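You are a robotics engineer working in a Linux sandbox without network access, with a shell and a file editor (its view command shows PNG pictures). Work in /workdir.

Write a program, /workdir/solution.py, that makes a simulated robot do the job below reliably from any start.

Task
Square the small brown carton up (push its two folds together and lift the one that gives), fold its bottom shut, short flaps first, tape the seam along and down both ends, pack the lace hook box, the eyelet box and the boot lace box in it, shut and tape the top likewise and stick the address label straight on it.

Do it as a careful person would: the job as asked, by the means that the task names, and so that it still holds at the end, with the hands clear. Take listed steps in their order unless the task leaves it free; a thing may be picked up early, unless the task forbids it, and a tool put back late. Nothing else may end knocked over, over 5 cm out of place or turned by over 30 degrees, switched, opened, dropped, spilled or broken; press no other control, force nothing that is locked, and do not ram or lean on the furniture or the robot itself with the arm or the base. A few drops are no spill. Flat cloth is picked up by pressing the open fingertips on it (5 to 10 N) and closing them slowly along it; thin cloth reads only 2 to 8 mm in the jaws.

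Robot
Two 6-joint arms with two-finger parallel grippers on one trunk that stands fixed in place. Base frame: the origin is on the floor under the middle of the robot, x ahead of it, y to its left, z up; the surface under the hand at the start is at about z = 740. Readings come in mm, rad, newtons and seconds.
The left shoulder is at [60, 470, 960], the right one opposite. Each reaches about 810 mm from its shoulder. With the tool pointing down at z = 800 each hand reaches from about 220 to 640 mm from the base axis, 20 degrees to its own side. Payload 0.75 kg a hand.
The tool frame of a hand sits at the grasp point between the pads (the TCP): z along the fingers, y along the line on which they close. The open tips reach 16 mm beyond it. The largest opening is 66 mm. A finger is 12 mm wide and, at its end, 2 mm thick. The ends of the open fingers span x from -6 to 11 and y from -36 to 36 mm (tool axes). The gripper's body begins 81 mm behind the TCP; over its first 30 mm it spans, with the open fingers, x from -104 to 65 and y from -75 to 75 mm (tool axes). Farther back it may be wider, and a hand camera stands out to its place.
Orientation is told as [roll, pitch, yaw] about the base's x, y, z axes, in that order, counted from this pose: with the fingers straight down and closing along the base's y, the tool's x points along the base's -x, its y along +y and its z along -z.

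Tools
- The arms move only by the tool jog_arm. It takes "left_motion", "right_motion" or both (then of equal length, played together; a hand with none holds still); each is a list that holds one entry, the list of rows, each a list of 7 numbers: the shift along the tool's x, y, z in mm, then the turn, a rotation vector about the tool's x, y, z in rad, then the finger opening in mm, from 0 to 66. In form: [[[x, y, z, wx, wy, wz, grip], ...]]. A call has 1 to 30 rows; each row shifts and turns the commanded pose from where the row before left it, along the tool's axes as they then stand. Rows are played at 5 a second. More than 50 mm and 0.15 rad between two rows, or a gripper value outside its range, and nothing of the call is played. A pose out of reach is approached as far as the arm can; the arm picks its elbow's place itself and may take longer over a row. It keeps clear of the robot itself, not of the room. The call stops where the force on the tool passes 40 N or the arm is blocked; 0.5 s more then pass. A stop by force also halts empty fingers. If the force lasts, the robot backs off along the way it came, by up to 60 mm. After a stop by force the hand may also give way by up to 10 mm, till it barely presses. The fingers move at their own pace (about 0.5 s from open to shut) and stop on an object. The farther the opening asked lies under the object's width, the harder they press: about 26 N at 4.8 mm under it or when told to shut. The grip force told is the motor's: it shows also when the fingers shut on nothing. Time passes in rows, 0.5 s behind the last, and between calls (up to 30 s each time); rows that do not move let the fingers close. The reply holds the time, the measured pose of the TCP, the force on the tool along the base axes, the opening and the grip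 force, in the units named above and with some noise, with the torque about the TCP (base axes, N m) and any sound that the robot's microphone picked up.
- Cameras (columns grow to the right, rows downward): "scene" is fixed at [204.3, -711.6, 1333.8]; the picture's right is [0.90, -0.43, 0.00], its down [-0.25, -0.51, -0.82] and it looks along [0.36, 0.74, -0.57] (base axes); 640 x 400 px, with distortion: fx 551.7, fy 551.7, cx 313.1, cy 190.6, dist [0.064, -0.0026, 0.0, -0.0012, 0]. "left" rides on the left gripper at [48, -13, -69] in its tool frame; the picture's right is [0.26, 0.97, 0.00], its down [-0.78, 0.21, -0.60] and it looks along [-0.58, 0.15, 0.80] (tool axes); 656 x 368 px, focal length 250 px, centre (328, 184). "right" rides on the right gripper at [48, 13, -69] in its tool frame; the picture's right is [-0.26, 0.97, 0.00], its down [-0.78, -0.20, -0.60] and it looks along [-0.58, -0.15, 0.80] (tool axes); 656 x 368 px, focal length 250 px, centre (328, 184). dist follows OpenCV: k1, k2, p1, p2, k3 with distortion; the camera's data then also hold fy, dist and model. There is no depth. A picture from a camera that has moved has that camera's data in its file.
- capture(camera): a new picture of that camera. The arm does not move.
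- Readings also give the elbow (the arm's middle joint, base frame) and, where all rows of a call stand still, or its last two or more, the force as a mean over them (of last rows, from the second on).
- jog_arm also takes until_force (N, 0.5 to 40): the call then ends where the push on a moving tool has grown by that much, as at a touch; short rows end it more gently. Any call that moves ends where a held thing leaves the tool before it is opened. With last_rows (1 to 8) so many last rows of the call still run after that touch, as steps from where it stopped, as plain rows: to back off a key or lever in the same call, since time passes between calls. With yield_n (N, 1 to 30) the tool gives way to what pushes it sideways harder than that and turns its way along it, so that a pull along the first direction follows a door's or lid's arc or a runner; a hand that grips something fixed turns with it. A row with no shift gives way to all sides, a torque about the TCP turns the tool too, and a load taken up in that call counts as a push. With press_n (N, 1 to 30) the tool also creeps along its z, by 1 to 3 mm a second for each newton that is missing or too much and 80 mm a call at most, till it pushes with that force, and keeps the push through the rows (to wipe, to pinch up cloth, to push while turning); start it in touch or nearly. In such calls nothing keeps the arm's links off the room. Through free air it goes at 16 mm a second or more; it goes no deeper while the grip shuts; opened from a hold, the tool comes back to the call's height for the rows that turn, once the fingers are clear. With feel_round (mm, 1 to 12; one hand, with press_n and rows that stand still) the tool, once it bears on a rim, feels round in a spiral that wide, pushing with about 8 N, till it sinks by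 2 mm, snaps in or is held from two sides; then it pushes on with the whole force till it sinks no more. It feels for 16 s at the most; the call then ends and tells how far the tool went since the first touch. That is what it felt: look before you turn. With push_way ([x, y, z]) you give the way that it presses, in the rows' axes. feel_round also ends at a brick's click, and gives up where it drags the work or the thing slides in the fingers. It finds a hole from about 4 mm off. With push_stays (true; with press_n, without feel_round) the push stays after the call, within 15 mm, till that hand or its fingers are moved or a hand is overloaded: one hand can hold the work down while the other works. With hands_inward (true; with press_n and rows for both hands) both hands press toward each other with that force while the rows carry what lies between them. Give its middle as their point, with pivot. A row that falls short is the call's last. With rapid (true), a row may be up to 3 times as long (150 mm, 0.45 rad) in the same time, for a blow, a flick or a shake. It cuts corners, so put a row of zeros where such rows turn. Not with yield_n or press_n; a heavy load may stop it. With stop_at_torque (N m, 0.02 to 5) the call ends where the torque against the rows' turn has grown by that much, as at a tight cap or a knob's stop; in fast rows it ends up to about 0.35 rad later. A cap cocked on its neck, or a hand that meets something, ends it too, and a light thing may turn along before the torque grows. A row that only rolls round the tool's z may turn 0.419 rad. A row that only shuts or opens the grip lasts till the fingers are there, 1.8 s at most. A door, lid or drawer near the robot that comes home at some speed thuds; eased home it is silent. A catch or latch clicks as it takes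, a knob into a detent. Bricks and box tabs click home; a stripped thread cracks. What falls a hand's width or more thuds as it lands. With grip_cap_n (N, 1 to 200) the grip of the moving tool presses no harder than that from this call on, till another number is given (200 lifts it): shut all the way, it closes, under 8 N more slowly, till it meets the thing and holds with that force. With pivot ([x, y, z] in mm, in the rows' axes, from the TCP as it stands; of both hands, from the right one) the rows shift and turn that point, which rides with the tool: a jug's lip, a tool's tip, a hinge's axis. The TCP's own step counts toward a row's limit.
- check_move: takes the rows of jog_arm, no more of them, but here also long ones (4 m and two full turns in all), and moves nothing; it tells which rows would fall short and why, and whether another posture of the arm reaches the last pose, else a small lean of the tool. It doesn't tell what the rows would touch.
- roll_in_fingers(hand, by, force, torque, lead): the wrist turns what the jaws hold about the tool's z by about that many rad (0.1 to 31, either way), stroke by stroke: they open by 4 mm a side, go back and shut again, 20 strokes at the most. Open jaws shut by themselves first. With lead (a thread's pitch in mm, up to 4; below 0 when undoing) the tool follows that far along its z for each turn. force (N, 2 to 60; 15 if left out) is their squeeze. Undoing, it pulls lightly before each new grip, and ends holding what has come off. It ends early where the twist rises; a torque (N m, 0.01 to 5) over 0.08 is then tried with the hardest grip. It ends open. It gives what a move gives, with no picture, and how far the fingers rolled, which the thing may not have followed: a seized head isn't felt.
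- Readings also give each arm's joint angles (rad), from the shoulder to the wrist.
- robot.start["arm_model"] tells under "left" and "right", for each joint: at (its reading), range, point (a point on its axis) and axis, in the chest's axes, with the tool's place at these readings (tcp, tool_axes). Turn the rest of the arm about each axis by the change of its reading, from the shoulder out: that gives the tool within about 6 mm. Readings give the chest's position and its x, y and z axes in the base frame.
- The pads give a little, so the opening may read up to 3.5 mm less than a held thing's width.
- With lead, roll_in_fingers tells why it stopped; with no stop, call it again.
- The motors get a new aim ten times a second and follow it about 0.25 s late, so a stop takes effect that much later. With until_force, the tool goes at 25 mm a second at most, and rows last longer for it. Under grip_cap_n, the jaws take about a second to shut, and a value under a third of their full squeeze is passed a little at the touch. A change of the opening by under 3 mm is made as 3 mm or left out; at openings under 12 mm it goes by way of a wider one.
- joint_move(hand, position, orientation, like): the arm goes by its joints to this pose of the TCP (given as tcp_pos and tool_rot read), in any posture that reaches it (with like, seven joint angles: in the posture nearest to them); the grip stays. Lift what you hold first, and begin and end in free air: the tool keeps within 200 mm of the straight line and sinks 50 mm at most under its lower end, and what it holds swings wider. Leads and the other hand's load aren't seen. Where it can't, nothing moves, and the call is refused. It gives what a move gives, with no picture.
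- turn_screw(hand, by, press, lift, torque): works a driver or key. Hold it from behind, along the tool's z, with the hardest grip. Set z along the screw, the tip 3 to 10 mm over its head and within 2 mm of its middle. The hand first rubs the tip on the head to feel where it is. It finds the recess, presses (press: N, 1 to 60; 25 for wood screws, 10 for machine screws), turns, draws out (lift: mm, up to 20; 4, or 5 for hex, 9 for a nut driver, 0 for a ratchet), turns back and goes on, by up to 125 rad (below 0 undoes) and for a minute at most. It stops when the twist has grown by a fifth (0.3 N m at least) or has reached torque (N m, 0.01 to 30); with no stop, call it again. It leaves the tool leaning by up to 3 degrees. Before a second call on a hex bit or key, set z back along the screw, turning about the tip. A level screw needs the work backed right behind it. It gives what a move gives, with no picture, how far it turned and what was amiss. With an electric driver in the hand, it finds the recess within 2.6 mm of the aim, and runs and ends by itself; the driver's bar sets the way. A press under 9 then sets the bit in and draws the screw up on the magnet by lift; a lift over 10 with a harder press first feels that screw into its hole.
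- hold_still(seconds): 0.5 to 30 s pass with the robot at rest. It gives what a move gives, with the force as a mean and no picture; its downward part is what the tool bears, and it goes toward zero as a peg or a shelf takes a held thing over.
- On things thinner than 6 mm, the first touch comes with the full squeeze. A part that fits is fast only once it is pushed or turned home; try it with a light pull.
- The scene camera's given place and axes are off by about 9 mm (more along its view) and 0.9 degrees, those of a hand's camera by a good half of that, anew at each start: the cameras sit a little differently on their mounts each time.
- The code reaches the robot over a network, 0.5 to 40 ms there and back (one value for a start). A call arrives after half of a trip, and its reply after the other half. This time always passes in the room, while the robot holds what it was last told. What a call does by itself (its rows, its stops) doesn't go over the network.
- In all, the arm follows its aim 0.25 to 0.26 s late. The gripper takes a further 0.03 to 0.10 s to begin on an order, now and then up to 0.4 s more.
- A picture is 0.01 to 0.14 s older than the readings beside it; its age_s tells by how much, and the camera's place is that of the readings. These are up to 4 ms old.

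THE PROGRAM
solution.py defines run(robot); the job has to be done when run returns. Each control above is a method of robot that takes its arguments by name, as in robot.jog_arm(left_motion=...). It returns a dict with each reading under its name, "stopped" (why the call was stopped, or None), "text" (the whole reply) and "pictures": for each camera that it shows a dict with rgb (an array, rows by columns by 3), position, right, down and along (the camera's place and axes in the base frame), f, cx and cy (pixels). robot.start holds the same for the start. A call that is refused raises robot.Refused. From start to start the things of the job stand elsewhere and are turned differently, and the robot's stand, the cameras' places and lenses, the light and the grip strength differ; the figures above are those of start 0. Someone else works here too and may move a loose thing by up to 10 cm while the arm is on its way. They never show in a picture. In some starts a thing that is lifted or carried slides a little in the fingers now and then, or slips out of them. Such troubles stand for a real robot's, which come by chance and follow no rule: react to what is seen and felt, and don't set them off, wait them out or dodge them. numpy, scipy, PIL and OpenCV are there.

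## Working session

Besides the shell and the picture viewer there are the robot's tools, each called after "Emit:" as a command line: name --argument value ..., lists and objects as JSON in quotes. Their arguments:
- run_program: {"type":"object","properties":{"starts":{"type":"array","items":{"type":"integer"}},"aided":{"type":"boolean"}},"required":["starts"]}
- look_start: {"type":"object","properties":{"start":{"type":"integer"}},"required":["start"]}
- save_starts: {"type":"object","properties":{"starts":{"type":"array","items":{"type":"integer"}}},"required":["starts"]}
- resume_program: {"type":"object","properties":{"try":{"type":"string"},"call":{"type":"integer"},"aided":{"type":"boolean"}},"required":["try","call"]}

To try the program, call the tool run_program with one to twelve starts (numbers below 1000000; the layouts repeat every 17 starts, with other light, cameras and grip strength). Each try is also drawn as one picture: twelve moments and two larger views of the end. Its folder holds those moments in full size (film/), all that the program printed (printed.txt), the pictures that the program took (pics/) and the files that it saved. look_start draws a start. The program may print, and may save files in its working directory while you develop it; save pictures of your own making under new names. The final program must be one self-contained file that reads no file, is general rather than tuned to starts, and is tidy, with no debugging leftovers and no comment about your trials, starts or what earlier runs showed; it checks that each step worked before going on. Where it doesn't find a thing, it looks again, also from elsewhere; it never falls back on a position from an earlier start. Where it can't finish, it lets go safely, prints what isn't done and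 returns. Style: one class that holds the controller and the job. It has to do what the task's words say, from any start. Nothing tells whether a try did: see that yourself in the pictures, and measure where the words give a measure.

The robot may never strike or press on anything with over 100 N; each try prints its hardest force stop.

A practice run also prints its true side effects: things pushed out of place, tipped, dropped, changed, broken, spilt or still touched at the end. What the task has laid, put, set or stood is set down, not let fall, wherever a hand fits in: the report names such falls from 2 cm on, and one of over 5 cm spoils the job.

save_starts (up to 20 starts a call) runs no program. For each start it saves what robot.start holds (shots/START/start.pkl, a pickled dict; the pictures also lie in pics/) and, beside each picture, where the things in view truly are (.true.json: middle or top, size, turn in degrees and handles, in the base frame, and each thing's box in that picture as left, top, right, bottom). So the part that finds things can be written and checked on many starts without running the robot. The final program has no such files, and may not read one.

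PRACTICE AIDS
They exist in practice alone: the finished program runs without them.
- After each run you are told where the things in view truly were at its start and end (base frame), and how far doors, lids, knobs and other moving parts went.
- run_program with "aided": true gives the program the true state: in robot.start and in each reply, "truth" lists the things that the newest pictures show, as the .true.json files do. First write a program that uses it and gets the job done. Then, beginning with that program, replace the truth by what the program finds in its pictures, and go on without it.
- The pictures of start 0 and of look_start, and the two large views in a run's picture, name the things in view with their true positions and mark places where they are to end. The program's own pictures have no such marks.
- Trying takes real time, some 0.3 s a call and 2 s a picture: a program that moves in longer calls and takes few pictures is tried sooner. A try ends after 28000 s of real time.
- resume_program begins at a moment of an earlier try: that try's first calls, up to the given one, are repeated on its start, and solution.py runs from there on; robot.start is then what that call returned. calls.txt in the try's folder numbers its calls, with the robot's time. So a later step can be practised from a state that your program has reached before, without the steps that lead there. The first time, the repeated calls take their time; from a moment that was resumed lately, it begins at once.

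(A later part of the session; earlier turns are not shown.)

```bash
cd /workdir; cat src/20_motion.py
```

```text
class Slipped(RuntimeError):
    """What the fingers held has left them."""


class CartonPacker:
    """The controller of both arms, the cameras, and the job."""

    def __init__(self, robot):
        self.robot, self.reply, self.heard = robot, robot.start, ''
        self.random = np.random.default_rng(0)
        self.things, self.mat_colour, self.nominal = {}, {}, {}
        self.retries, self.gun_home, self.aside, self.caught, self.torn = 0, None, 0, False, False
        self.label_hold, self.label_laid = None, False
        self.mount = {camera: np.zeros(6) for camera in ('scene', *SIDE)}
        self.arm = {hand: Record(offset=np.zeros(6), grip=66.0, tip=FINGERTIP, held=None, loads=[],
                                 spheres=np.zeros((0, 4))) for hand in SIDE}
        for hand in SIDE:
            self.resync(hand)

    # ------------------------------------------------------------------------------------------------ readings

    def call(self, control, **arguments):
        self.reply = getattr(self.robot, control)(**arguments)
        self.heard += ' '.join(line for line in self.reply['text'].split('\n') if 'heard' in line)
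        return self.reply

    def read_pose(self, hand):
        axes = Rotation.from_euler('xyz', self.reply[hand + '_tool_rot']).as_matrix() @ DOWN
        return np.array(self.reply[hand + '_tcp_pos']), axes

    def read_joints(self, hand, pose=None):
        """The joint readings, sharpened by the tool's pose, which is told more finely."""
        q = np.delete(self.reply[hand + '_joint angles'], 2)
        (p, axes), (read_p, read_axes) = forward(hand, q), pose or self.read_pose(hand)
        weight = 1 / np.repeat([0.15, 0.0005], 3)
        error = np.r_[read_p - p, rotvec(read_axes @ axes.T)] * weight
        system = np.vstack([jacobian(hand, q) * weight[:, None], np.eye(6) / 0.002])
        return q + np.linalg.lstsq(system, np.r_[error, np.zeros(6)], rcond=None)[0]

    def joints(self, hand):
        return self.read_joints(hand) + self.arm[hand].offset

    def pose(self, hand):
        """Where the tool truly is."""
        return forward(hand, self.joints(hand))

    def aim(self, hand):
        """Where the tool is meant to be."""
        return forward(hand, self.arm[hand].goal)

    def miss(self, hand):
        """The way from where the fingertips are meant to be to where they are."""
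        (p, axes), (aim, aim_axes) = self.pose(hand), self.aim(hand)
        return p - aim + (axes - aim_axes) @ self.arm[hand].tip

    def width(self, hand):
        return self.reply[hand + '_width']

    # -------------------------------------------------------------------------------------------------- motion

    def resync(self, hand):
        """Go on from where the arm is, as the robot does after a stop."""
        arm = self.arm[hand]
        arm.command, arm.goal, arm.adrift = self.read_pose(hand), self.joints(hand), True
        arm.sense, arm.bias, arm.push = np.zeros(6), np.zeros(6), np.zeros(3)

    def order(self, hand, q):
        """Take q as the arm's goal, and give the joint angles to command for it."""
        arm = self.arm[hand]
        arm.sense, arm.goal = np.clip(arm.sense + (q - arm.goal) / 0.004, -1, 1), q
        return q - arm.offset + arm.bias + give(hand, q, arm.sense, [(arm.tip, arm.push)] + arm.loads)

    def anchor(self, hand, q):
        """Go to q by an absolute move, after which the commanded pose is known exactly."""
        arm = self.arm[hand]
        arm.bias = np.zeros(6)
        command = self.order(hand, q)
        arm.command, arm.adrift = forward(hand, command), False
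        try:
            self.call('joint_move', hand=hand, position=arm.command[0].tolist(), like=np.insert(command, 2, 0).tolist(),
                      orientation=Rotation.from_matrix(arm.command[1] @ DOWN).as_euler('xyz').tolist())
        except self.robot.Refused:
            return self.resync(hand)
        self.heed([hand])

    def heed(self, hands):
        """Break off if the last move of these hands did not run to its end."""
        stopped, text = self.reply['stopped'], self.reply['text']
        if stopped or 'out of reach' in text:
            for hand in SIDE if 'measured one' in text else hands:
                self.resync(hand)
            cause = stopped or 'out of reach'
            raise (Slipped if 'left the tool' in cause else RuntimeError)(f'the move was stopped ({cause})')

    def follow(self, paths, pushes=None):
        """Play equally long joint paths, with the force that each tool is to exert at each step."""
        rows = {hand: [] for hand in paths}
        for i in range(len(next(iter(paths.values())))):
            ends = {}
            for hand, path in paths.items():
                if pushes:
                    self.arm[hand].push = pushes[hand][i]
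                ends[hand] = forward(hand, self.order(hand, path[i]))
            count = max(len(between(self.arm[hand].command, end, 48, 8.3)) for hand, end in ends.items())
            for hand, end in ends.items():
                arm = self.arm[hand]
                for p, axes in divide(arm.command, end, count):
                    back = arm.command[1].T
                    rows[hand].append(np.r_[back @ (p - arm.command[0]), rotvec(back @ axes), arm.grip].tolist())
                    arm.command = p, axes
        for first in range(0, len(rows[hand]), 30):
            self.call('jog_arm', **{hand + '_motion': [rows[hand][first:first + 30]] for hand in rows})
            self.heed(rows)

    def play(self, **poses):
        """Pass through equally long lists of poses."""
        paths = {}
        for hand, way in poses.items():
            now = self.arm[hand].goal
            paths[hand] = path = inverse(hand, way, np.sign(now[4]))
            if not (self.reserve(hand, path).min() > 0 and np.abs(np.diff([now, *path], axis=0)).max() < 0.9):
                raise RuntimeError(f'the {hand} arm cannot reach its place')
        self.follow(paths, {hand: [pose[2] if len(pose) > 2 else np.zeros(3) for pose in way]
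                            for hand, way in poses.items()})

    def move(self, step=25, rows=1, **targets):
        """Go straight to the poses, by at most this step a row, and change the push evenly on the way."""
        count = max(rows, *(len(between(self.aim(hand), pose, step)) for hand, pose in targets.items()))
        ways = {}
        for hand, pose in targets.items():
            pushes = np.linspace(self.arm[hand].push, pose[2] if len(pose) > 2 else np.zeros(3), count + 1)[1:]
            ways[hand] = [(*at, push) for at, push in zip(divide(self.aim(hand), pose, count), pushes)]
        self.play(**ways)

    def nudge(self, hand, by, step=25):
        self.move(step, **{hand: shifted(self.aim(hand), by)})

    def settle(self, *hands, within=1.5):
        """In free air: trim the command till the joints are at their goal."""
        for _ in range(3):
            errors = {hand: self.arm[hand].goal - self.joints(hand) for hand in hands}
            off = [hand for hand in hands if np.linalg.norm(self.miss(hand)) > within or np.abs(errors[hand]).max() > 0.012]
            if not off:
                return
            for hand in off:
                arm, error = self.arm[hand], errors[hand]
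                large = np.abs(error) > within / 1000
                arm.bias = np.clip(arm.bias + 0.8 * error * large, -0.05, 0.05)
                arm.sense = np.where(large, arm.sense + 0.7 * (np.sign(error) - arm.sense), arm.sense)
            self.follow({hand: [self.arm[hand].goal] for hand in off})

    def set_down(self, hand, rest, above=20):
        """From this far above a pose, lower the hand till its load stands, or a little below the pose."""
        self.move(15, **{hand: shifted(rest, above * Z)})
        self.settle(hand)
        for height in range(above - 8, -6, -4):
            self.move(4, **{hand: shifted(rest, height * Z)})
            if self.miss(hand)[2] > 5:
                return self.move(4, **{hand: shifted(rest, (height + 3) * Z)})

    def fingers(self, hand, opening):
        """Open or shut the fingers, and give the width at which they end."""
        self.arm[hand].grip = float(opening)
        with suppress(Slipped):
            self.follow({hand: [self.arm[hand].goal] * 7})
        return self.width(hand)

    def wait(self, seconds):
        return self.call('hold_still', seconds=seconds)

    # ------------------------------------------------------------------------------------------------ planning

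    def spheres(self, hand, path, opening):
        """Middles and radii of spheres that cover the arm (the first ten), its hand and its load along a path."""
        links = chain(hand, path)
        finger = FINGER_SPHERES + [0, opening / 2, 0, 0]
        local = np.vstack([finger, finger * [1, -1, 1, 1], HAND_SPHERES, self.arm[hand].spheres])
        upper = [shoulder(hand) + (links.elbow - shoulder(hand)) * t for t in (0, 0.33, 0.66, 1)]
        fore = [links.elbow + (links.wrist - links.elbow) * t for t in (0.2, 0.4, 0.55, 0.7, 0.85, 1)]
        carried = links.tcp[:, None] + local[:, :3] @ links.axes.transpose(0, 2, 1)
        return np.concatenate([np.stack(upper + fore, 1), carried], 1), np.r_[62, [42] * 3, [35] * 6, local[:, 3]]

    def obstacles(self, ignore=()):
        """Upright boxes (middles, half sizes, axes) round the room's fixtures and the parts of all known things."""
        boxes = [(middle, half, np.eye(3)) for middle, half in ROOM['table' in ignore:]]
        for name, thing in self.things.items():
            if name not in ignore:
                axes = yawed(thing.at[2])
                for part in (thing.bulk or thing.shape)(thing.at):
                    low, high = (part @ axes).min(0), (part @ axes).max(0)
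                    boxes.append((axes @ (low + high) / 2, (high - low) / 2, axes))
        arms = {hand: self.spheres(hand, arm.goal[None], arm.grip) for hand, arm in self.arm.items()
                if hand not in ignore}
        return Record(boxes=[np.array(column) for column in zip(*boxes)], arms=arms)

    def reserve(self, hand, path):
        """At each step of a path, by how much the joint that is nearest to a limit could still turn."""
        readings = path - self.arm[hand].offset
        return np.minimum(readings - JOINT_LOW, JOINT_HIGH - readings).min(1)

    def room(self, hand, path, obstacles, opening=None):
        """The clearance at each step of a joint path; nearing a joint's limit or tipping a load is want of room."""
        points, radii = self.spheres(hand, path, self.arm[hand].grip if opening is None else opening)
        rooms = [(gaps(points[:, 2:], obstacles.boxes) - radii[2:]).min(1)]

        def apart(a, a_radii, b, b_radii):
            return (np.linalg.norm(a[:, :, None] - b[:, None], axis=3) - a_radii[:, None] - b_radii).min((1, 2))

        rooms += [apart(points, radii, *arm) for name, arm in obstacles.arms.items() if name != hand]
        rooms.append(apart(points[:, 10:], radii[10:], points[:, :7], radii[:7]))
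        rooms.append(300 * self.reserve(hand, path) - 8)
        stretch = np.linalg.norm(points[:, 9] - shoulder(hand), axis=1)
        rooms += [stretch - 125, 2 * (602 - stretch)]
        if self.arm[hand].held:
            uprightness = chain(hand, path).axes[:, 2] @ self.arm[hand].grasp[1][2]
            rooms.append(100 * (uprightness + (0.35 if self.arm[hand].held[0] == 'tape gun' else -0.5)))
        return np.nan_to_num(np.min(rooms, 0), nan=-1000)

    def leeway(self, parts, *ignore, fixtures=True):
        """How far the parts keep from all things but those named, the room's fixtures and the table's edge."""
        points, boxes = dots(parts), self.obstacles((*ignore, *SIDE)).boxes
        room = gaps(points, [column[1 if fixtures else len(ROOM):] for column in boxes]).min()
        return min(room, points[:, 0].min() - 185) if fixtures else room

    @contextmanager
    def supposing(self, name, at):
        """Plan as if a thing were at another place."""
        thing = self.things[name]
        before, thing.at = thing.at, at
        try:
            yield
        finally:
            thing.at = before

    def choose(self, hand, options, ignore=(), opening=None, enough=12):
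        """Of (choice, poses) in order of liking, the first that has room all along, else the roomiest.

        Gives the choice, the joint angles for its first pose, and its least room.
        """
        obstacles, best = self.obstacles(ignore), Record(room=-np.inf, choice=None)
        for choice, poses in options:
            way = poses[:1] + [pose for a, b in zip(poses, poses[1:]) for pose in between(a, b)]
            paths = [inverse(hand, way, bend) for bend in (1, -1)]
            for path in sorted(paths, key=lambda path: np.abs(path[:, [3, 5]]).max(0).sum()):
                if self.reserve(hand, path).min() > 0:
                    room = min(self.room(hand, path, obstacles, opening).min(), 200 * np.abs(path[:, 4]).min() - 25)
                    if room > best.room + 2:
                        best = Record(choice=choice, start=path[0], end=path[-1], room=room)
                    if best.room >= enough:
                        return best
        return best

    def least_room(self):
        """The spheres and boxes are ample, so a step that has failed may cut into them more each time."""
        return -3 - 7 * self.retries

    def prepare(self, hand, options, ignore=(), opening=None, enough=12):
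        """Choose among the options and go to the first pose of the chosen one."""
        best = self.choose(hand, options, ignore, opening, enough)
        if best.room < self.least_room():
            raise RuntimeError(f'there is no room for the {hand} hand')
        self.travel(hand, best.start, opening)
        return best.choice

    def route(self, hand, goal, opening, first=0, margin=18):
        """A joint path to the goal that keeps clear of everything: straight, or by way of random detours."""
        start, obstacles = self.arm[hand].goal, self.obstacles()
        ends = self.room(hand, np.array([start, goal]), obstacles, opening)
        found, least_cost = None, np.inf
        for attempt in range(first, 900):
            if found is not None and (attempt == 1 or attempt > 80):
                break
            vias = self.detour(hand, start, goal, attempt)
            path = np.vstack([joint_line(a, b) for a, b in zip([start] + vias, vias + [goal])])
            straight = np.abs(path[:, 4]) < 0.2
            cost = len(path) + 2 * straight.sum()
            if cost >= least_cost or (first and not vias) or np.abs(np.diff(np.r_[start[3], path[:, 3]])) @ straight > 0.1:
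                continue
            steps = np.arange(len(path))
            need = np.minimum(margin - attempt / 70, np.minimum(ends[0] + steps, ends[1] + steps[::-1]) - 1)
            if (self.room(hand, path, obstacles, opening) >= need).all():
                found, least_cost = path, cost
        if found is None:
            raise RuntimeError(f'there is no free way for the {hand} arm')
        return found

    def detour(self, hand, start, goal, attempt):
        """Via points for a route: none at first, then above its ends and off its middle, ever farther."""
        if attempt == 0:
            return []
        scale, vias = min(1.0, 0.3 + attempt / 200), []
        for q in (start, goal):
            lift = (Z + self.random.normal(0, 0.4, 3)) * self.random.uniform(0, 220) * scale
            via = inverse(hand, [shifted(forward(hand, q), lift)], np.sign(q[4]))[0]
            if abs(via[4]) < 0.3 or np.abs(via - q)[3:].max() > 0.7:
                via[3:] = q[3:]
            vias.append(via)
        middle = (vias[0] + vias[1]) / 2 + scale * self.random.normal([0, -0.3, 0, 0, 0, 0], [0.3, 0.4, 0.4, 1, 1, 1])
        return [via for via in (vias[0], middle, vias[1]) if self.random.random() < 0.6 and np.isfinite(via).all()]

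    def travel(self, hand, goal, opening=None):
        """Go to these joint angles round all that is in the way, and set the fingers meanwhile."""
        arm = self.arm[hand]
        for attempt in range(4):
            path = self.route(hand, goal, max(arm.grip, opening or 0), attempt)
            arm.bias, arm.push = np.zeros(6), np.zeros(3)
            try:
                if arm.adrift and abs(path[0, 4]) > 0.2 and self.room(hand, arm.goal[None], self.obstacles())[0] > 15:
                    self.anchor(hand, path[0])
                arm.grip = arm.grip if opening is None else float(opening)
                self.follow({hand: np.vstack([path, goal])})
            except RuntimeError as trouble:
                if 'out of reach' not in str(trouble):
                    raise
            if np.abs(self.joints(hand) - goal).max() < 0.2 and not (attempt == 0 and arm.adrift):
                return
            self.resync(hand)
        raise RuntimeError(f'the {hand} arm did not get to its place')

    def withdraw(self, hand, distance=110):
        """Draw the hand away from what it is at, by the roomiest straight way."""
        pose, obstacles, bend = self.aim(hand), self.obstacles(), np.sign(self.arm[hand].goal[4])
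        ways = [divide(pose, shifted(pose, distance * unit(up * Z - back * pose[1][:, 2])), 6)
                for up, back in ((1, 0), (1, 1), (0, 1))]
        rooms = [np.minimum(self.room(hand, inverse(hand, way, bend), obstacles), 20).sum() for way in ways]
        self.play(**{hand: ways[np.argmax(rooms)]})

    def park(self, hand):
        """Take a hand out of the way, high up on its own side and out of the scene camera's line of sight."""
        spots = np.array([[waist, lean, elbow, 0, 1.2, 0] for waist in (0, -0.4, -0.8)
                          for lean, elbow in ((-0.45, 1.9), (-1.0, 2.4))])
        sight = np.linspace(self.nominal['scene'][0], (400, -150, 820), 20)
        off_sight = np.linalg.norm(self.spheres(hand, spots, 66)[0][:, 3:, None] - sight, axis=3).min((1, 2))
        merit = np.minimum(off_sight, 170) + 10 * np.minimum(self.room(hand, spots, self.obstacles()), 30)
        self.travel(hand, spots[merit.argmax()])
```

```bash
cd /workdir; cat dev/lg.sh; cat dev/harness.py | head -150; ls runs | tail -50
```

```text
#!/bin/bash
# condensed log of a run: lg.sh RUN [from-pattern] [to-pattern]
f=$(ls -d /workdir/runs/$1*|head -1)/log.txt
awk -v a="${2:-.}" -v b="${3:-ZZZ}" '$0~a{p=1} p{print} p&&$0~b{exit}' $f | grep -v -E "\.settle|SAVED|LOADED|^ |^$" | sed -E 's/ +/ /g; s/\[ /[/g; s/\. / /g; s/\.\]/]/g; s/ \]/]/g; s/tilt 0 //; s/ 0\.0s$//; s/ [0-9]+s\]/]/; s/'"'"'//g' | cut -c1-${W:-230}


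# ======================================================================== dev harness
import sys, pickle, time, traceback, marshal, types, glob, os, json
np.set_printoptions(precision=1, suppress=True, linewidth=220)
class Spy:
    def __init__(y, robot, s): y.r = robot; y.s = s
    def __getattr__(y, k): return getattr(y.r, k)
    def capture(y, camera):
        y.got = r = y.r.capture(camera=camera); y.s.n += 1; y.s.take(r); return r
class Dev(CartonPacker):
    def __init__(s, robot):
        s.n = 0; s.T = {}; s.shots = []; s.trace = []; s.out = open('log.txt', 'w', buffering=1); s.t0 = time.time()
        super().__init__(Spy(robot, s)); s.take(robot.start)
    def log(s, *a): print(f"[{s.n} {s.reply['time']:.0f}s]", *a, file=s.out)
    def take(s, r):
        s.fresh = {t['name'].replace('small brown carton ', ''): t for t in r.get('truth', [])}; s.T.update(s.fresh)
    def call(s, control, **k):
        s.n += 1
        try: r = super().call(control, **k)
        except s.robot.Refused as e: s.n -= 1; s.log('  REFUSED', control, str(e)[:200]); raise
        s.take(r)
        ex = [x for x in r['text'].split('\n') if not x.startswith(('left_', 'right_', 'chest', 'time', 'right joints', 'left joints', 'stops so far', 'Stops so far'))]
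        if ex and control != 'capture': s.log('  !!', control, [x[:200] for x in ex], np.array(r['left_force']), np.array(r['right_force']))
        return r
    def snap(s, camera):
        v = super().snap(camera); r = s.reply; v.index = len(s.shots)
        s.shots.append(dict(n=s.n, cam=camera, reply={k: x for k, x in r.items() if k not in ('pictures', 'truth')}, T=dict(s.T), fresh=list(s.fresh),
            nominal=s.nominal, pic={k: x for k, x in s.robot.got['pictures'][camera].items() if k != 'rgb'}, mount=dict(s.mount), off={h: s.arm[h].offset for h in SIDE},
            things={k: t.at.copy() for k, t in s.things.items()}, stage=getattr(s, 'stage', '')))
        return v
    def name_of(s, thing): return next((k for k, t in s.things.items() if t is thing), str(thing.colours))
    def measure(s, views, thing, guess):
        at, sup = super().measure(views, thing, guess)
        s.log('  measure', s.name_of(thing), [v.index for v in views], 'from', np.array(guess), 'to', at, f'sup {sup:.2f} sh {s.share(views, thing.colours, thing.shape(at)):.2f}', s.true_of(thing)); return at, sup
    def true_of(s, thing):
        k = {'card': 'small brown carton', 'blue': 'lace hook box', 'yellow': 'eyelet box', 'green': 'boot lace box', 'white': 'address label', 'red': 'red tape gun'}[thing.colours[0]]
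        if s.name_of(thing) == 'board': k = 'goods board'
        t = s.T.get(k)
        if not t: return ''
        if k == 'small brown carton' and 'left wall' in s.T:
            W = s.T['left wall']['now']; fl = {k.replace(' flap', '').replace(' bottom', 'B').replace(' top', 'T'): round(v['now']) for k, v in s.T.items() if 'flap' in k and abs(v['now']) > 2}
            c = np.array(t['centre'], float)
            if c[2] > 770:
                sg = 1 if c[2] > 830 else -1; u = level(t['yaw']); v = np.cross(Z, u) * sg; c = c + v * 1.75 + blend(u, v, W) * 70
            return f"TRUE {c} {t['yaw']} tilt {t['tilt']} W {W} {fl}"
        return f"TRUE {t['centre']} {t['yaw']} tilt {t['tilt']}"
    def align(s, views, colours, shape, guess, *a):
        at, sup = super().align(views, colours, shape, guess, *a)
        if len(guess) < 3: s.log('  align', [v.index for v in views], at, f'sup {sup:.2f}', s.T.get('red tape gun', {}).get('centre'))
        return at, sup
    def calibrate(s, views):
        sup = super().calibrate(views); s.log('calibrate', f'{sup:.2f}', s.things['carton'].at, s.true_of(s.things['carton']), {h: np.degrees(a.offset) for h, a in s.arm.items()}, s.mount); return sup
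    def choose(s, hand, options, *a, **k):
        t = time.time(); seen = []; b = super().choose(hand, ((seen.append(o) or o) for o in options), *a, **k)
        if sys._getframe(1).f_code.co_name == 'prepare' and b.room < 5: s.log('  WHY', [why(s, hand, p, *a[:2]) for c, p in seen[:8]])
        if sys._getframe(1).f_code.co_name == 'prepare' and (b.room < 5 or getattr(b, 'choice', 0) is not None): s.log('  choose', hand, getattr(b, 'choice', None), f'room {b.room:.0f}', np.degrees(getattr(b, 'start', 0)).round(), f'{time.time() - t:.1f}s')
        return b
    def follow(s, paths, pushes=None):
        try:
            super().follow(paths, pushes)
            if getattr(s, 'watch', 0) and s.arm['right'].held and s.arm['right'].push.any(): s.snap('scene')
        finally:
            for h in paths:
                a = s.arm[h]; s.trace.append(dict(h=h, n=s.n, who=sys._getframe(1).f_code.co_name, cmd=inverse(h, [a.command], np.sign(a.goal[4]))[0], q=s.read_joints(h), sense=a.sense, push=a.push, held=bool(a.loads), F=s.reply[h + '_force'], adrift=a.adrift, rows=len(paths[h]), last=np.diff(np.array(paths[h])[-3:], axis=0)))
            f = sys._getframe(1)
            while f.f_code.co_name in ('play', 'move', 'nudge', 'follow', 'roll', 'press_on', 'fold_both', 'dab'): f = f.f_back
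            if f.f_code.co_name not in ('travel', 'withdraw'):
                out = ''
                for h in SIDE:
                    a = s.arm[h]
                    if h in paths or a.push.any():
                        p, R = s.pose(h); out += f" {h[0].upper()} tip{(p + R @ a.tip).round(1)} m{s.miss(h)} F{np.array(s.reply[h + '_force']).round()}" + (f" w{s.width(h)} g{s.reply[h + '_grasp_force']}" if abs(s.width(h) - a.grip) > 0.5 else '')
                if s.arm['right'].held and s.arm['right'].held[0] == 'tape gun' and 'red tape gun' in s.fresh and type(s) is Dev and 'carton' in s.things: out += s.roller()
                c = s.things.get('carton'); tr = s.true_of(c) if c else ''
                s.log(f'   .{f.f_code.co_name}:{f.f_lineno}', out.replace('[ ', '[').replace('  ', ' ').replace('. ', ' ').replace('.]', ']'), tr if tr != getattr(s, 'tr', '') else ''); s.tr = tr
    def wait(s, seconds):
        r = super().wait(seconds)
        if seconds > 1: s.log('   .wait', r['left_width'], r['right_width'], r['right_grasp_force'], s.true_of(s.things['carton']))
        return r
    def roller(s):
        g = s.T['red tape gun']; c = np.array(g['centre'], float); d = np.array(g['handles'][0]) - c; G0 = s.pose('right')[1] @ s.arm['right'].grasp[1].T
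        def f(w):
            G = turn(w) @ G0; y = np.radians(g['yaw'])
            return np.r_[(G @ [-93.4, -17.5, 0] - d) / .5, (np.degrees(np.arccos(np.clip(G[2, 2], -1, 1))) - g['tilt']) / .3, (G[1, 0] * np.cos(y) - G[0, 0] * np.sin(y)) / (.005 * np.hypot(G[0, 0], G[1, 0]) + 1e-3)]
        w = least_squares(f, np.zeros(3)).x; G = turn(w) @ G0; t = s.T['small brown carton']; u = level(t['yaw']); v = np.cross(Z, u) * (1 if t['centre'][2] > 830 else -1)
        m = np.array(t['centre'], float) + v * 1.75 + blend(u, v, s.T['left wall']['now']) * 70 + Z * 53.5; far = u * np.sign(u @ level(s.things['carton'].at[2])); B = np.c_[far, np.cross(Z, far), Z]
        return f" ROLLER{(c + G @ GUN_ROLLER - m) @ B} turned{w @ G0} axle{np.degrees(G[:, 2] @ B)[[0, 2]]}"
    def err(s, h, tag=''):
        s.log('  ', tag, h, 'at', s.pose(h)[0], 'miss', s.miss(h), 'F', np.array(s.reply[h + '_force']), 'w', s.width(h))
    def save(s, name):
        import copy
        d = {k: v for k, v in s.__dict__.items() if k not in ('robot', 'reply', 'trace', 'shots', 'out', 't0', 'res')}
        d['things'] = {k: (t.colours, t.at, {a: b for a, b in vars(t).items() if a not in ('colours', 'at', 'shape', 'bulk')}, pack_fn(t.shape), pack_fn(t.bulk)) for k, t in s.things.items()}
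        d['arm'] = {h: Record(**{**vars(a), 'held': a.held and (a.held[0], Record(**{**vars(a.held[1]), 'shape': pack_fn(a.held[1].shape), 'bulk': pack_fn(a.held[1].bulk)}))}) for h, a in s.arm.items()}
        pickle.dump(d, open(name + '.pkl', 'wb')); s.log('SAVED', name, 'call', s.n)
    def load(s, path):
        d = pickle.load(open(path, 'rb')); T = dict(s.T)
        d['things'] = {k: Record(colours=c, at=at, shape=unpack_fn(a), bulk=unpack_fn(b), **rest) for k, (c, at, rest, a, b) in d['things'].items()}
        for a in d['arm'].values():
            if a.held: a.held[1].shape, a.held[1].bulk = unpack_fn(a.held[1].shape), unpack_fn(a.held[1].bulk)
        s.__dict__.update(d); s.T.update(T)
        for t in [*s.things.values(), *(a.held[1] for a in s.arm.values() if a.held)]: t.least = getattr(t, 'least', -np.inf)
    def dump(s): pickle.dump(s.shots, open('shots.pkl', 'wb')); pickle.dump(s.trace, open('trace.pkl', 'wb'))
def pack_fn(f):
    if f is None: return None
    return f.__closure__[0].cell_contents if f.__closure__ else f.__name__
def unpack_fn(x): return None if x is None else globals()[x] if isinstance(x, str) else resting(x)
def run(robot):
    s = Dev(robot)
    try: job(s)
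    except Exception: s.log('EXC', traceback.format_exc()[-1500:]); print('EXC', traceback.format_exc()[-120:])
    finally: s.log('END real', round(time.time() - s.t0)); s.dump()
def why(s,hand,poses,ignore=(),opening=None):
    way=poses[:1]+[p for a,b in zip(poses,poses[1:]) for p in between(a,b)]; ob=s.obstacles(ignore); out=[]
    names=['table','base','mast','leaflet','wall']['table' in ignore:]+[n for n,t in s.things.items() if n not in ignore for _ in (t.bulk or t.shape)(t.at)]
    for bend in (1,-1):
        q=inverse(hand,way,bend)
        if not np.isfinite(q).all(): return 'far@%d/%d'%(np.isnan(q).any(1).argmax(),len(q))
        P,r=s.spheres(hand,q,s.arm[hand].grip if opening is None else opening); T={}
        for k,n in enumerate(names):
            g=gaps(P[:,2:],[b[k:k+1] for b in ob.boxes])-r[2:]; T[f'{n}#{k}/s{g.min(0).argmin()+2}']=g.min(1)
        for h,(p,pr) in ob.arms.items():
            if h!=hand: T['arm']=(np.linalg.norm(P[:,:,None]-p[:,None],axis=3)-r[:,None]-pr).min((1,2))
        d=np.linalg.norm(P[:,10:,None]-P[:,None,:7],axis=3)-r[10:,None]-r[:7]; T[f'self/s{d.min((0,2)).argmin()+10}']=d.min((1,2))
        m=np.minimum(q-JOINT_LOW,JOINT_HIGH-q); T[f'joint{m.min(0).argmin()}']=300*m.min(1)-8; st=np.linalg.norm(P[:,9]-shoulder(hand),axis=1); T['near']=st-125; T['far']=2*(602-st); T['straight']=200*np.abs(q[:,4])-25
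        k=min(T,key=lambda k:T[k].min()); out.append((T[k].min(),f'{k}@{T[k].argmin()}/{len(q)}'))
    return max(out)[1]
088_start8
089_start11
089_start12
089_start16
089_start19
089_start20
089_start23
089_start26
089_start27
089_start32
089_start4
089_start7
089_start8
090_start101
090_start102
090_start103
090_start104
090_start105
090_start107
090_start109
090_start111
090_start113
090_start115
090_start116
090_start117
091_start119
091_start123
091_start124
091_start125
091_start126
091_start127
091_start128
091_start129
091_start130
091_start131
091_start132
091_start134
092_start124
093_start136
093_start137
093_start139
093_start141
093_start142
093_start143
093_start146
093_start147
093_start149
093_start150
093_start151
093_start152
```

```bash
cd /workdir; cat src/60_shut.py
```

```text
    # ---------------------------------------------------------------------------------------------------- flaps

    def by_carton(self, along, across, up=0):
        """A point by the standing carton: from the middle of its upper creases toward its far end, left and up."""
        carton = self.things['carton']
        x, y, yaw, corner = carton.at[:4]
        return np.r_[x, y, carton.rim + up] + along * level(yaw) + across * level(yaw + corner)

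    def on_flap(self, flap, angle, radius, axes, aside=0, gap=0):
        """The pose with the fingertips on the outside of a flap (right, far, left, near) that is folded this far."""
        inward = level(self.things['carton'].at[2] + 90 + 90 * flap)
        crease = self.by_carton(*((0, -SHORT), (LONG, 0), (0, SHORT), (-LONG, 0))[flap], -CARD * (flap % 2))
        face = blend(-inward, Z, angle)
        gap += CARD + 5 * abs(axes[:, 0] @ face)
        return tip_at(crease + aside * np.cross(inward, Z) + radius * blend(Z, inward, angle) + gap * face, axes)

    def pushing(self, flap, angle, dips, roll, aside=0, gap=0):
        """The pose of a hand that folds a flap from behind; it dips more steeply as the flap goes down."""
        axes = pointing(self.things['carton'].at[2] + 90 + 90 * flap, np.interp(angle, (0, 90), dips), roll)
        return self.on_flap(flap, angle, np.interp(angle, (0, 90), (52, 47)), axes, aside, gap)

    def face_flaps(self, pushers, opening):
        """Bring each hand behind its flap; gives for each its pose as a function of the flap's angle."""
        poses = {}
        for hand, (flap, aside, *choices) in pushers.items():
            first = min(self.things['carton'].at[4 + flap], 0)

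            def way(dips, roll):
                behind = self.pushing(flap, first, dips, roll, aside, 30)
                return [shifted(behind, 40 * Z), behind] + [self.pushing(flap, a, dips, roll, aside) for a in (0, 50, 100)]

            dips, roll = self.prepare(hand, ((choice, way(*choice)) for choice in product(*choices)), ['carton'], opening)
            poses[hand] = partial(self.pushing, flap, dips=dips, roll=roll, aside=aside)
        self.move(**{hand: poses[hand](min(self.things['carton'].at[4 + pushers[hand][0]], 0), gap=12) for hand in poses})
        self.settle(*poses)
        return poses

    def fold_both(self, poses, left, right):
        """Fold two flaps at once, each from one angle to another."""
        count = int(max(np.ptp(left), np.ptp(right)) / 5) + 2
        self.play(left=[poses['left'](a) for a in np.linspace(*left, count)],
                  right=[poses['right'](a) for a in np.linspace(*right, count)])

    def start_short_flaps(self):
        """Fold both short flaps in at once, since one hand alone would only push the empty carton away."""
        poses = self.face_flaps(SHORT_PUSHERS, 40)
        self.fold_both(poses, (0, 95), (0, 95))
        self.wait(3)
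        self.fold_both(poses, (95, 35), (95, 35))
        self.things['carton'].at[[5, 7]] = 50
        for hand in SIDE:
            self.withdraw(hand, 70)
            self.park(hand)
        self.inspect('carton', 'right', 'left')
        if min(self.things['carton'].at[[5, 7]]) < 20:
            raise RuntimeError('a short flap still stands')

    def crease_short_flap(self, flap):
        """Fold a short flap in and squeeze it toward its wall, so far that it springs back only to level."""
        carton = self.things['carton']

        def pose(side, opening, inside, up):
            point = self.by_carton((2 - flap) * (LONG - inside + opening / 2), 20 * side, up - CARD)
            return tip_at(point, pointing(carton.at[2] + 90 * side, 83))

        ways = ((side, [pose(side, *station) for station in [(12, -34, 85), *CREASING]]) for side in (1, -1))
        side = self.prepare('right', ways, ['carton'], 12)
        self.move(right=pose(side, *CREASING[0]))
        self.settle('right')
        for station in CREASING[1:]:
            self.arm['right'].grip = float(station[0])
            self.move(5, right=pose(side, *station))
        self.fingers('right', 19)
        squeeze = self.wait(15)['right_grasp_force']
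        self.fingers('right', 66)
        self.nudge('right', 40 * Z, 6)
        self.nudge('right', 90 * Z)
        if squeeze < 0.7:
            raise RuntimeError('the fingers missed the short flap')
        carton.at[4 + flap] = 90

    def crease_short_flaps(self):
        for flap, hands in ((1, ['right']), (3, SIDE)):
            self.crease_short_flap(flap)
            self.inspect('carton', *hands)

    def holding(self, along, across, up, heading, force=0):
        """The pose of the open left fingertips on the shut long flaps."""
        axes = pointing(self.things['carton'].at[2] - 90 + heading, 35)
        return (*tip_at(self.by_carton(along, across, up), axes, FINGERTIP + 5 * X), -force * Z)

    def shut_long_flaps(self):
        """Fold the long flaps down, and leave the left hand on them with a fingertip on each."""
        carton = self.things['carton']
        poses = self.face_flaps(LONG_PUSHERS, 50)
        self.fold_both(poses, (0, 35), (0, 35))
        if max(np.linalg.norm(self.miss(hand)) for hand in SIDE) > 19:
            self.fold_both(poses, (35, -10), (35, -10))
            self.caught = True
            raise RuntimeError('a long flap catches on a short one')
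        for left, right in (((35, 20), (35, 70)), ((20, 15), (70, 100)), ((15, 98), (100, 100))):
            self.fold_both(poses, left, right)
        self.arm['left'].grip = 66.0
        self.move(8, left=self.holding(-45, 14, 0, -22))
        self.move(5, left=self.holding(*ON_SEAM))
        self.move(5, 4, left=self.holding(*ON_SEAM, 20))
        carton.at[4:8] = 90
        self.withdraw('right', 100)
        views = [self.peek('right', self.by_carton(0, 0, -40), carton.at[2] + 45, 45, 330), self.snap('scene')]
        seen = self.recognise('carton', views, carton.at)
        carton.at[6] = 90
        if not seen or self.flaps_open():
            raise RuntimeError('the long flaps are not held shut')

    # --------------------------------------------------------------------------------------------------- taping

    def place_of(self, name):
        at = self.things[name].at
        return np.r_[at[:2], at[3]], yawed(at[2])

    def take_up(self, hand, name, grip, weight=0):
        """Note that the hand now holds a thing; grip is the tool's pose in the thing's axes."""
        arm = self.arm[hand]
        arm.held, arm.grasp = (name, self.things.pop(name)), grip
        thing = arm.held[1]
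        points = (dots((thing.bulk or thing.shape)(np.zeros(4))) - grip[0]) @ grip[1]
        points = points[np.linalg.norm(points, axis=1) > 30]
        arm.spheres = np.c_[points, np.full(len(points), 3)][::len(points) // 150 + 1]
        arm.loads = [((GUN_ROLL - grip[0]) @ grip[1], weight * Z)]

    def put_down(self, hand):
        """Note that the hand holds its thing no longer; gives the thing."""
        arm = self.arm[hand]
        (name, thing), arm.held = arm.held, None
        arm.spheres, arm.loads, arm.tip = np.zeros((0, 4)), [], FINGERTIP
        self.things[name] = thing
        return thing

    def gun_way(self, back):
        """How the right hand comes down on the lying gun and goes on till its body pushes the handle's end."""
        place, offsets = self.place_of('tape gun'), ([-back, 0, 75], [-8, 0, 12], [-4, 0, 0], [18, 0, 0], [10, 0, 90])
        return [absolute(place, (GUN_GRIP + off, pointing(0, 35))) for off in offsets]

    def fetch_gun(self):
        """Take the gun so that the handle's end comes to bear under the gripper's body when it is lifted."""
        arm = self.arm['right']
        _, near, astride, pushed, above = self.reach_for('right', 'tape gun', self.gun_way, [(24,), (14,), (6,)], 54)
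        self.move(right=near)
        self.settle('right')
        self.move(5, right=astride)
        self.move(5, right=pushed)
        ahead = self.place_of('tape gun')[1][:, 0]
        self.nudge('right', (self.miss('right') @ ahead - 7.5) * ahead, 3)
        self.settle('right', within=1)
        if not 16 < self.fingers('right', 0) < 28:
            raise RuntimeError("the fingers missed the gun's handle")
        if self.gun_home is None:
            self.gun_home = self.things['tape gun'].at
        self.take_up('right', 'tape gun', GUN_GRASP, GUN_WEIGHT)
        arm.tip, self.aside = (GUN_ROLLER - GUN_GRIP) @ arm.grasp[1], -3
        self.move(12, right=above)

    def rolling(self, along, up, pitch, load=0, press=0):
        """The pose that has the gun's roller at this place on the seam's line, with the gun's nose down by pitch.

        Load 1 is a firm push toward the far end, press a force downward; the hand turns against the twist that
        they give the gun in the fingers.
        """
        yaw, lever = self.things['carton'].at[2], spin(1, np.radians(pitch)) @ UPRIGHT @ (GUN_ROLLER - GUN_GRIP)
        twist = GUN_TWIST * (load + press / GUN_PUSH * lever[0] / lever[2])
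        axes = yawed(yaw) @ spin(1, np.radians(pitch - twist)) @ UPRIGHT @ GUN_GRASP[1]
        roller = self.by_carton(along, self.aside, CARD + up)
        return roller - yawed(yaw) @ lever, axes, GUN_PUSH * load * level(yaw) - press * Z

    def far_way(self, pitch, up):
        """The gun's way from behind the carton up its far wall and onto the top."""
        stations = (WALL + 28, 10, 64), (WALL + 12, up, pitch), (WALL, -9, pitch - 6, -1), (WALL + 4, 26, pitch - 6)
        return [self.rolling(*station)[:2] for station in stations]

    def near_way(self, pitch):
        """The gun's way along the top, down the near wall and away."""
        stations = ((82, 12, 63), (-88, 12, pitch + 3), (-WALL - 8, 16, pitch), (-WALL - 8, -20, pitch),
                    (-WALL, -52, pitch, 1), (-WALL - 12, -45, 48), (-WALL - 12, 45, 48))
        return [self.rolling(*station)[:2] for station in stations]

    def roll(self, *stations, step=6):
        for station in stations:
            self.move(step, 3, right=self.rolling(*station))

    def press_on(self, lifted, pressed, least, most):
        """Roll to the station pressed(load), ever more firmly, till tape is heard to pay out; gives that load, or 0.

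        The gun may have shifted in the fingers, so the roller is also lifted and tried to either side of its aim.
        """
        rips, middle = self.heard.count('rip'), self.aside
        for load, aside in dict.fromkeys((min(max(load, least), most), aside) for load, aside in PRESSINGS):
            if self.aside != middle + aside:
                self.roll(lifted)
                if self.heard.count('rip') == rips:
                    self.aside = middle + aside
                    self.roll(lifted)
            self.roll(pressed(load))
            if self.heard.count('rip') > rips:
                self.aside += 6 * np.sign(self.aside - middle)
                return load
        self.aside = middle
        return 0

    def roll_on_top(self, along, pitch):
        self.press_on((along, 20, pitch), lambda load: (along, 12, pitch, 0, 12 * load), 0.9, 1.1)

    def roll_on_wall(self, end, up, pitch, least):
        """Roll to this height on the far (1) or near (-1) wall; gives the load under which the tape stuck."""
        load = self.press_on((end * WALL, up, pitch), lambda load: (end * WALL, up, pitch, -end * load), least, 1.5)
        if not load:
            raise RuntimeError('the tape did not stick')
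        return load

    def touch_wall(self, end, up, pitch):
        """Stick the tape to a wall; gives a load under which it goes on sticking."""
        load = max(self.roll_on_wall(end, up, pitch, 0.45) + 0.15, 0.9)
        self.roll((end * WALL, up, pitch, -end * load))
        return load

    def start_tape(self):
        """Roll the tape up the far wall and onto the top."""
        carton = self.things['carton']
        ways = ((far, self.far_way(*far) + self.near_way(near)) for far in FAR_STARTS for near in NEAR_PITCHES)
        pitch, up = self.prepare('right', ways, ['carton', 'left'], enough=8)
        self.move(12, right=self.rolling(WALL + 12, up, pitch))
        self.settle('right')
        self.heard = ''
        load = self.touch_wall(1, up, pitch)
        self.aside += 6
        self.roll_on_wall(1, -9, pitch - 6, load)
        along = level(carton.at[2])
        carton.at[:2] += along[:2] * np.clip(self.miss('right') @ along, -15, 0)
        self.roll((WALL + 4, -9, pitch - 6), (WALL + 4, 26, pitch - 6), (84, 26, pitch - 6), step=8)
        self.roll_on_top(84, pitch - 6)
        if self.miss('right')[2] < -13:
            raise RuntimeError('the roller did not get onto the top')

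    def round_near_edge(self, pitch):
        """Take the roller over the top's near edge; it stays high if the carton has been drawn along."""
        carton = self.things['carton']
        for _ in range(3):
            self.roll((-WALL - 8, 14, pitch))
            free = min(self.miss('right')[2], 9)
            self.roll((-WALL - 8, -6, pitch))
            if self.miss('right')[2] < max(9, free + 5):
                return self.roll((-WALL - 6, -20, pitch))
            self.roll((-WALL - 8, 12, pitch))
            carton.at[:2] -= 12 * level(carton.at[2])[:2]
        raise RuntimeError('the roller did not get past the edge')

    def finish_tape(self):
        """With the left hand moved aside, roll the tape along the seam and down the near wall, and cut it there."""
        for station in ((-54, 2, 14, -25), (-45, 65, 20, -18), (0, 55, 20, 0)):
            self.move(12, left=self.holding(*station))
        self.move(6, left=self.holding(*BY_SEAM, 13))
        ways = ((pitch, self.near_way(pitch)) for pitch in NEAR_PITCHES)
        pitch = self.choose('right', ways, ['carton', 'left'], enough=6).choice or NEAR_PITCHES[-1]
        for along in (40, -3, -45, -88):
            self.roll_on_top(along, np.interp(along, (-88, -20, 82), (pitch + 3, 52, 63)))
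        self.roll((-92, 16, pitch + 1))
        self.move(6, 3, left=self.holding(*BY_SEAM, 20))
        self.round_near_edge(pitch)
        load = self.touch_wall(-1, -22, pitch)
        self.torn = 'snap' in self.heard
        load = self.roll_on_wall(-1, -52, pitch, load)
        for tipped in (50, 58, 66):
            if self.heard.rfind('rip') > self.heard.rfind('snap'):
                self.roll((-WALL, -52, tipped, load), step=5)
        self.roll((-WALL - 12, -45, 48), (-WALL - 12, 45, 48), step=12)
        self.move(6, left=self.holding(0, 55, 12, 0))
        self.withdraw('left')

    def return_gun(self):
        """Lay the gun down where it was first taken from."""
        at = self.gun_home
        rest = absolute((np.r_[at[:2], at[3]], yawed(at[2])), GUN_GRASP)
        self.travel('right', self.choose('right', [(None, [shifted(rest, 90 * Z), rest])], ['table']).start)
        self.set_down('right', rest, 24)
        self.put_down('right').at, self.gun_home = at, None
        self.fingers('right', 54)
        self.move(10, right=shifted(rest, yawed(at[2]) @ [-8, 0, 12]))
        self.move(right=shifted(rest, yawed(at[2]) @ [-10, 0, 85]))

    def taped(self):
        """Whether the flaps are shut and tape shows along the seam and down the ends, wherever a camera faces them."""
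        views = self.inspect('carton', 'right', 'left', dip=35)
        yaw = self.things['carton'].at[2]
        stations = [(along, CARD, Z) for along in range(-90, 91, 45)]
        stations += [(end * (LONG + CARD), -down, end * level(yaw)) for end in (1, -1) for down in (10, 28)]
        for along, up, normal in stations:
            points, contrasts = np.array([self.by_carton(along, across, up) for across in (-8, 8, -52, -44, 44, 52)]), []
            for view in views:
                lens = self.lens(view)
                pixels = self.project(view, lens, points).T[::-1]
                if unit(lens[0] - points[0]) @ normal > 0.4 and map_coordinates(view.bright, pixels, order=1).min() > 35:
                    amber = map_coordinates(cv2.blur(view.chroma[..., 0] - view.chroma[..., 1], (3, 3)), pixels, order=1)
                    contrasts.append(amber[:2].min() - np.median(amber[2:]))
            if max(contrasts, default=1) < 0.15:
                return False
        return not self.flaps_open()

    def flaps_open(self):
        return min(self.things['carton'].at[[4, 6]]) < 75

    def shut_and_tape(self):
        """Shut the flaps on top and tape them, as far as that is still to do."""
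        if self.flaps_open() or self.torn or not self.taped():
            self.inspect('tape gun', 'right', dip=70, distance=330)
            if self.caught:
                self.crease_short_flaps()
                self.caught = False
            self.shut_long_flaps()
            self.fetch_gun()
            self.start_tape()
            self.finish_tape()
            self.return_gun()
            self.park('left')
            if self.torn or not self.taped():
                raise RuntimeError('the tape does not run along the seam and down both ends in one piece')
        elif self.gun_home is not None:
            self.inspect('tape gun', 'right', dip=70, distance=330)
            self.fetch_gun()
            self.return_gun()

    # ---------------------------------------------------------------------------------------------- turning over

    def clamping(self, hand, spot, roll, part, lift, gap=0, force=0):
        """The pose of a hand on its long wall, when this part of the carton's half turn to the spot is done."""
        at = self.things['carton'].at
        yaw = at[2] + (spot[2] - at[2]) * part - 12 * np.sin(np.pi * part)
        inward = level(yaw + 90 * SIDE[hand])
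        turned = turn(180 * part * level(yaw - 90))
        low = (brick((-LONG - CARD, 0, -FLAP - 36), (LONG + CARD, 0, 68.5)) @ (turned @ yawed(yaw)).T)[:, 2].min()
        middle = np.r_[at[:2] + (spot[:2] - at[:2]) * part, TABLE - low + lift]
        wall, dip = middle - inward * (SHORT + CARD + gap), 10 - 0.22 * lift
        if hand == 'left':
            return (*tip_at(wall, pointing(yaw - 90, dip, roll), FINGERTIP - 5 * X), force * inward)
        up = turn(roll * inward) @ turned[:, 2]
        axes = frame(blend(inward, -up, dip * (1 - 2 * part)), up)
        return (*tip_at(wall - inward * 5 * abs(axes[:, 0] @ inward), axes), force * inward)

    def turning_ways(self, spot, part=1):
        """For each hand, its opening and the ways in which it could do this part of the half turn."""
        def way(hand, roll):
            pose = partial(self.clamping, hand, spot, roll)
            turning = [pose(t, 22) for t in np.linspace(0, part, int(8 * part) + 1)]
            return [shifted(pose(0, 0, 25), 60 * Z), pose(0, 0, 25), *turning] + [pose(1, 0, 20)] * (part == 1)

        return [(hand, opening, [(roll, way(hand, roll)) for roll in rolls])
                for hand, opening, rolls in (('right', 56, CLAMP_ROLLS), ('left', 0, [0]))]

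    def turn_over(self):
        """Clamp the carton between both hands and turn it end over end; the shut left fingers are its pivot."""
        if self.things['carton'].shape is upturned_carton:
            spot = self.free_spot((*self.things['carton'].at[:2], TURNED_YAW), upright_carton, self.turning_ways)
            pose = {hand: partial(self.clamping, hand, spot, self.prepare(hand, ways, ['carton'], opening))
                    for hand, opening, ways in self.turning_ways(spot)}

            def both(*where):
                return {hand: pose[hand](*where) for hand in SIDE}

            self.move(**both(0, 0, 25))
            self.settle(*SIDE)
            self.move(8, **both(0, 0, 1))
            self.move(8, 4, **both(0, 0, 0, 18))
            self.move(5, **both(0, 22, 0, 18))
            self.play(**{hand: [pose[hand](t, 22, 0, 18) for t in np.linspace(0, 1, 46)] for hand in SIDE})
            lowering, clear = [(both(1, lift, 0, 18), both(1, lift)) for lift in (12, 7, 3, -1)], both(1, 0, 20)
            self.stands(upright_carton, spot, TABLE + CARD + 2 * HIGH - 1)
            for clamped, loose in lowering:
                self.move(4, **clamped)
                if max(self.miss(hand)[2] for hand in SIDE) > 9:
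                    break
            self.move(4, 3, **loose)
            self.move(10, **clear)
            for hand in SIDE:
                self.nudge(hand, 130 * Z)
        self.inspect('carton', 'right', 'left')
```

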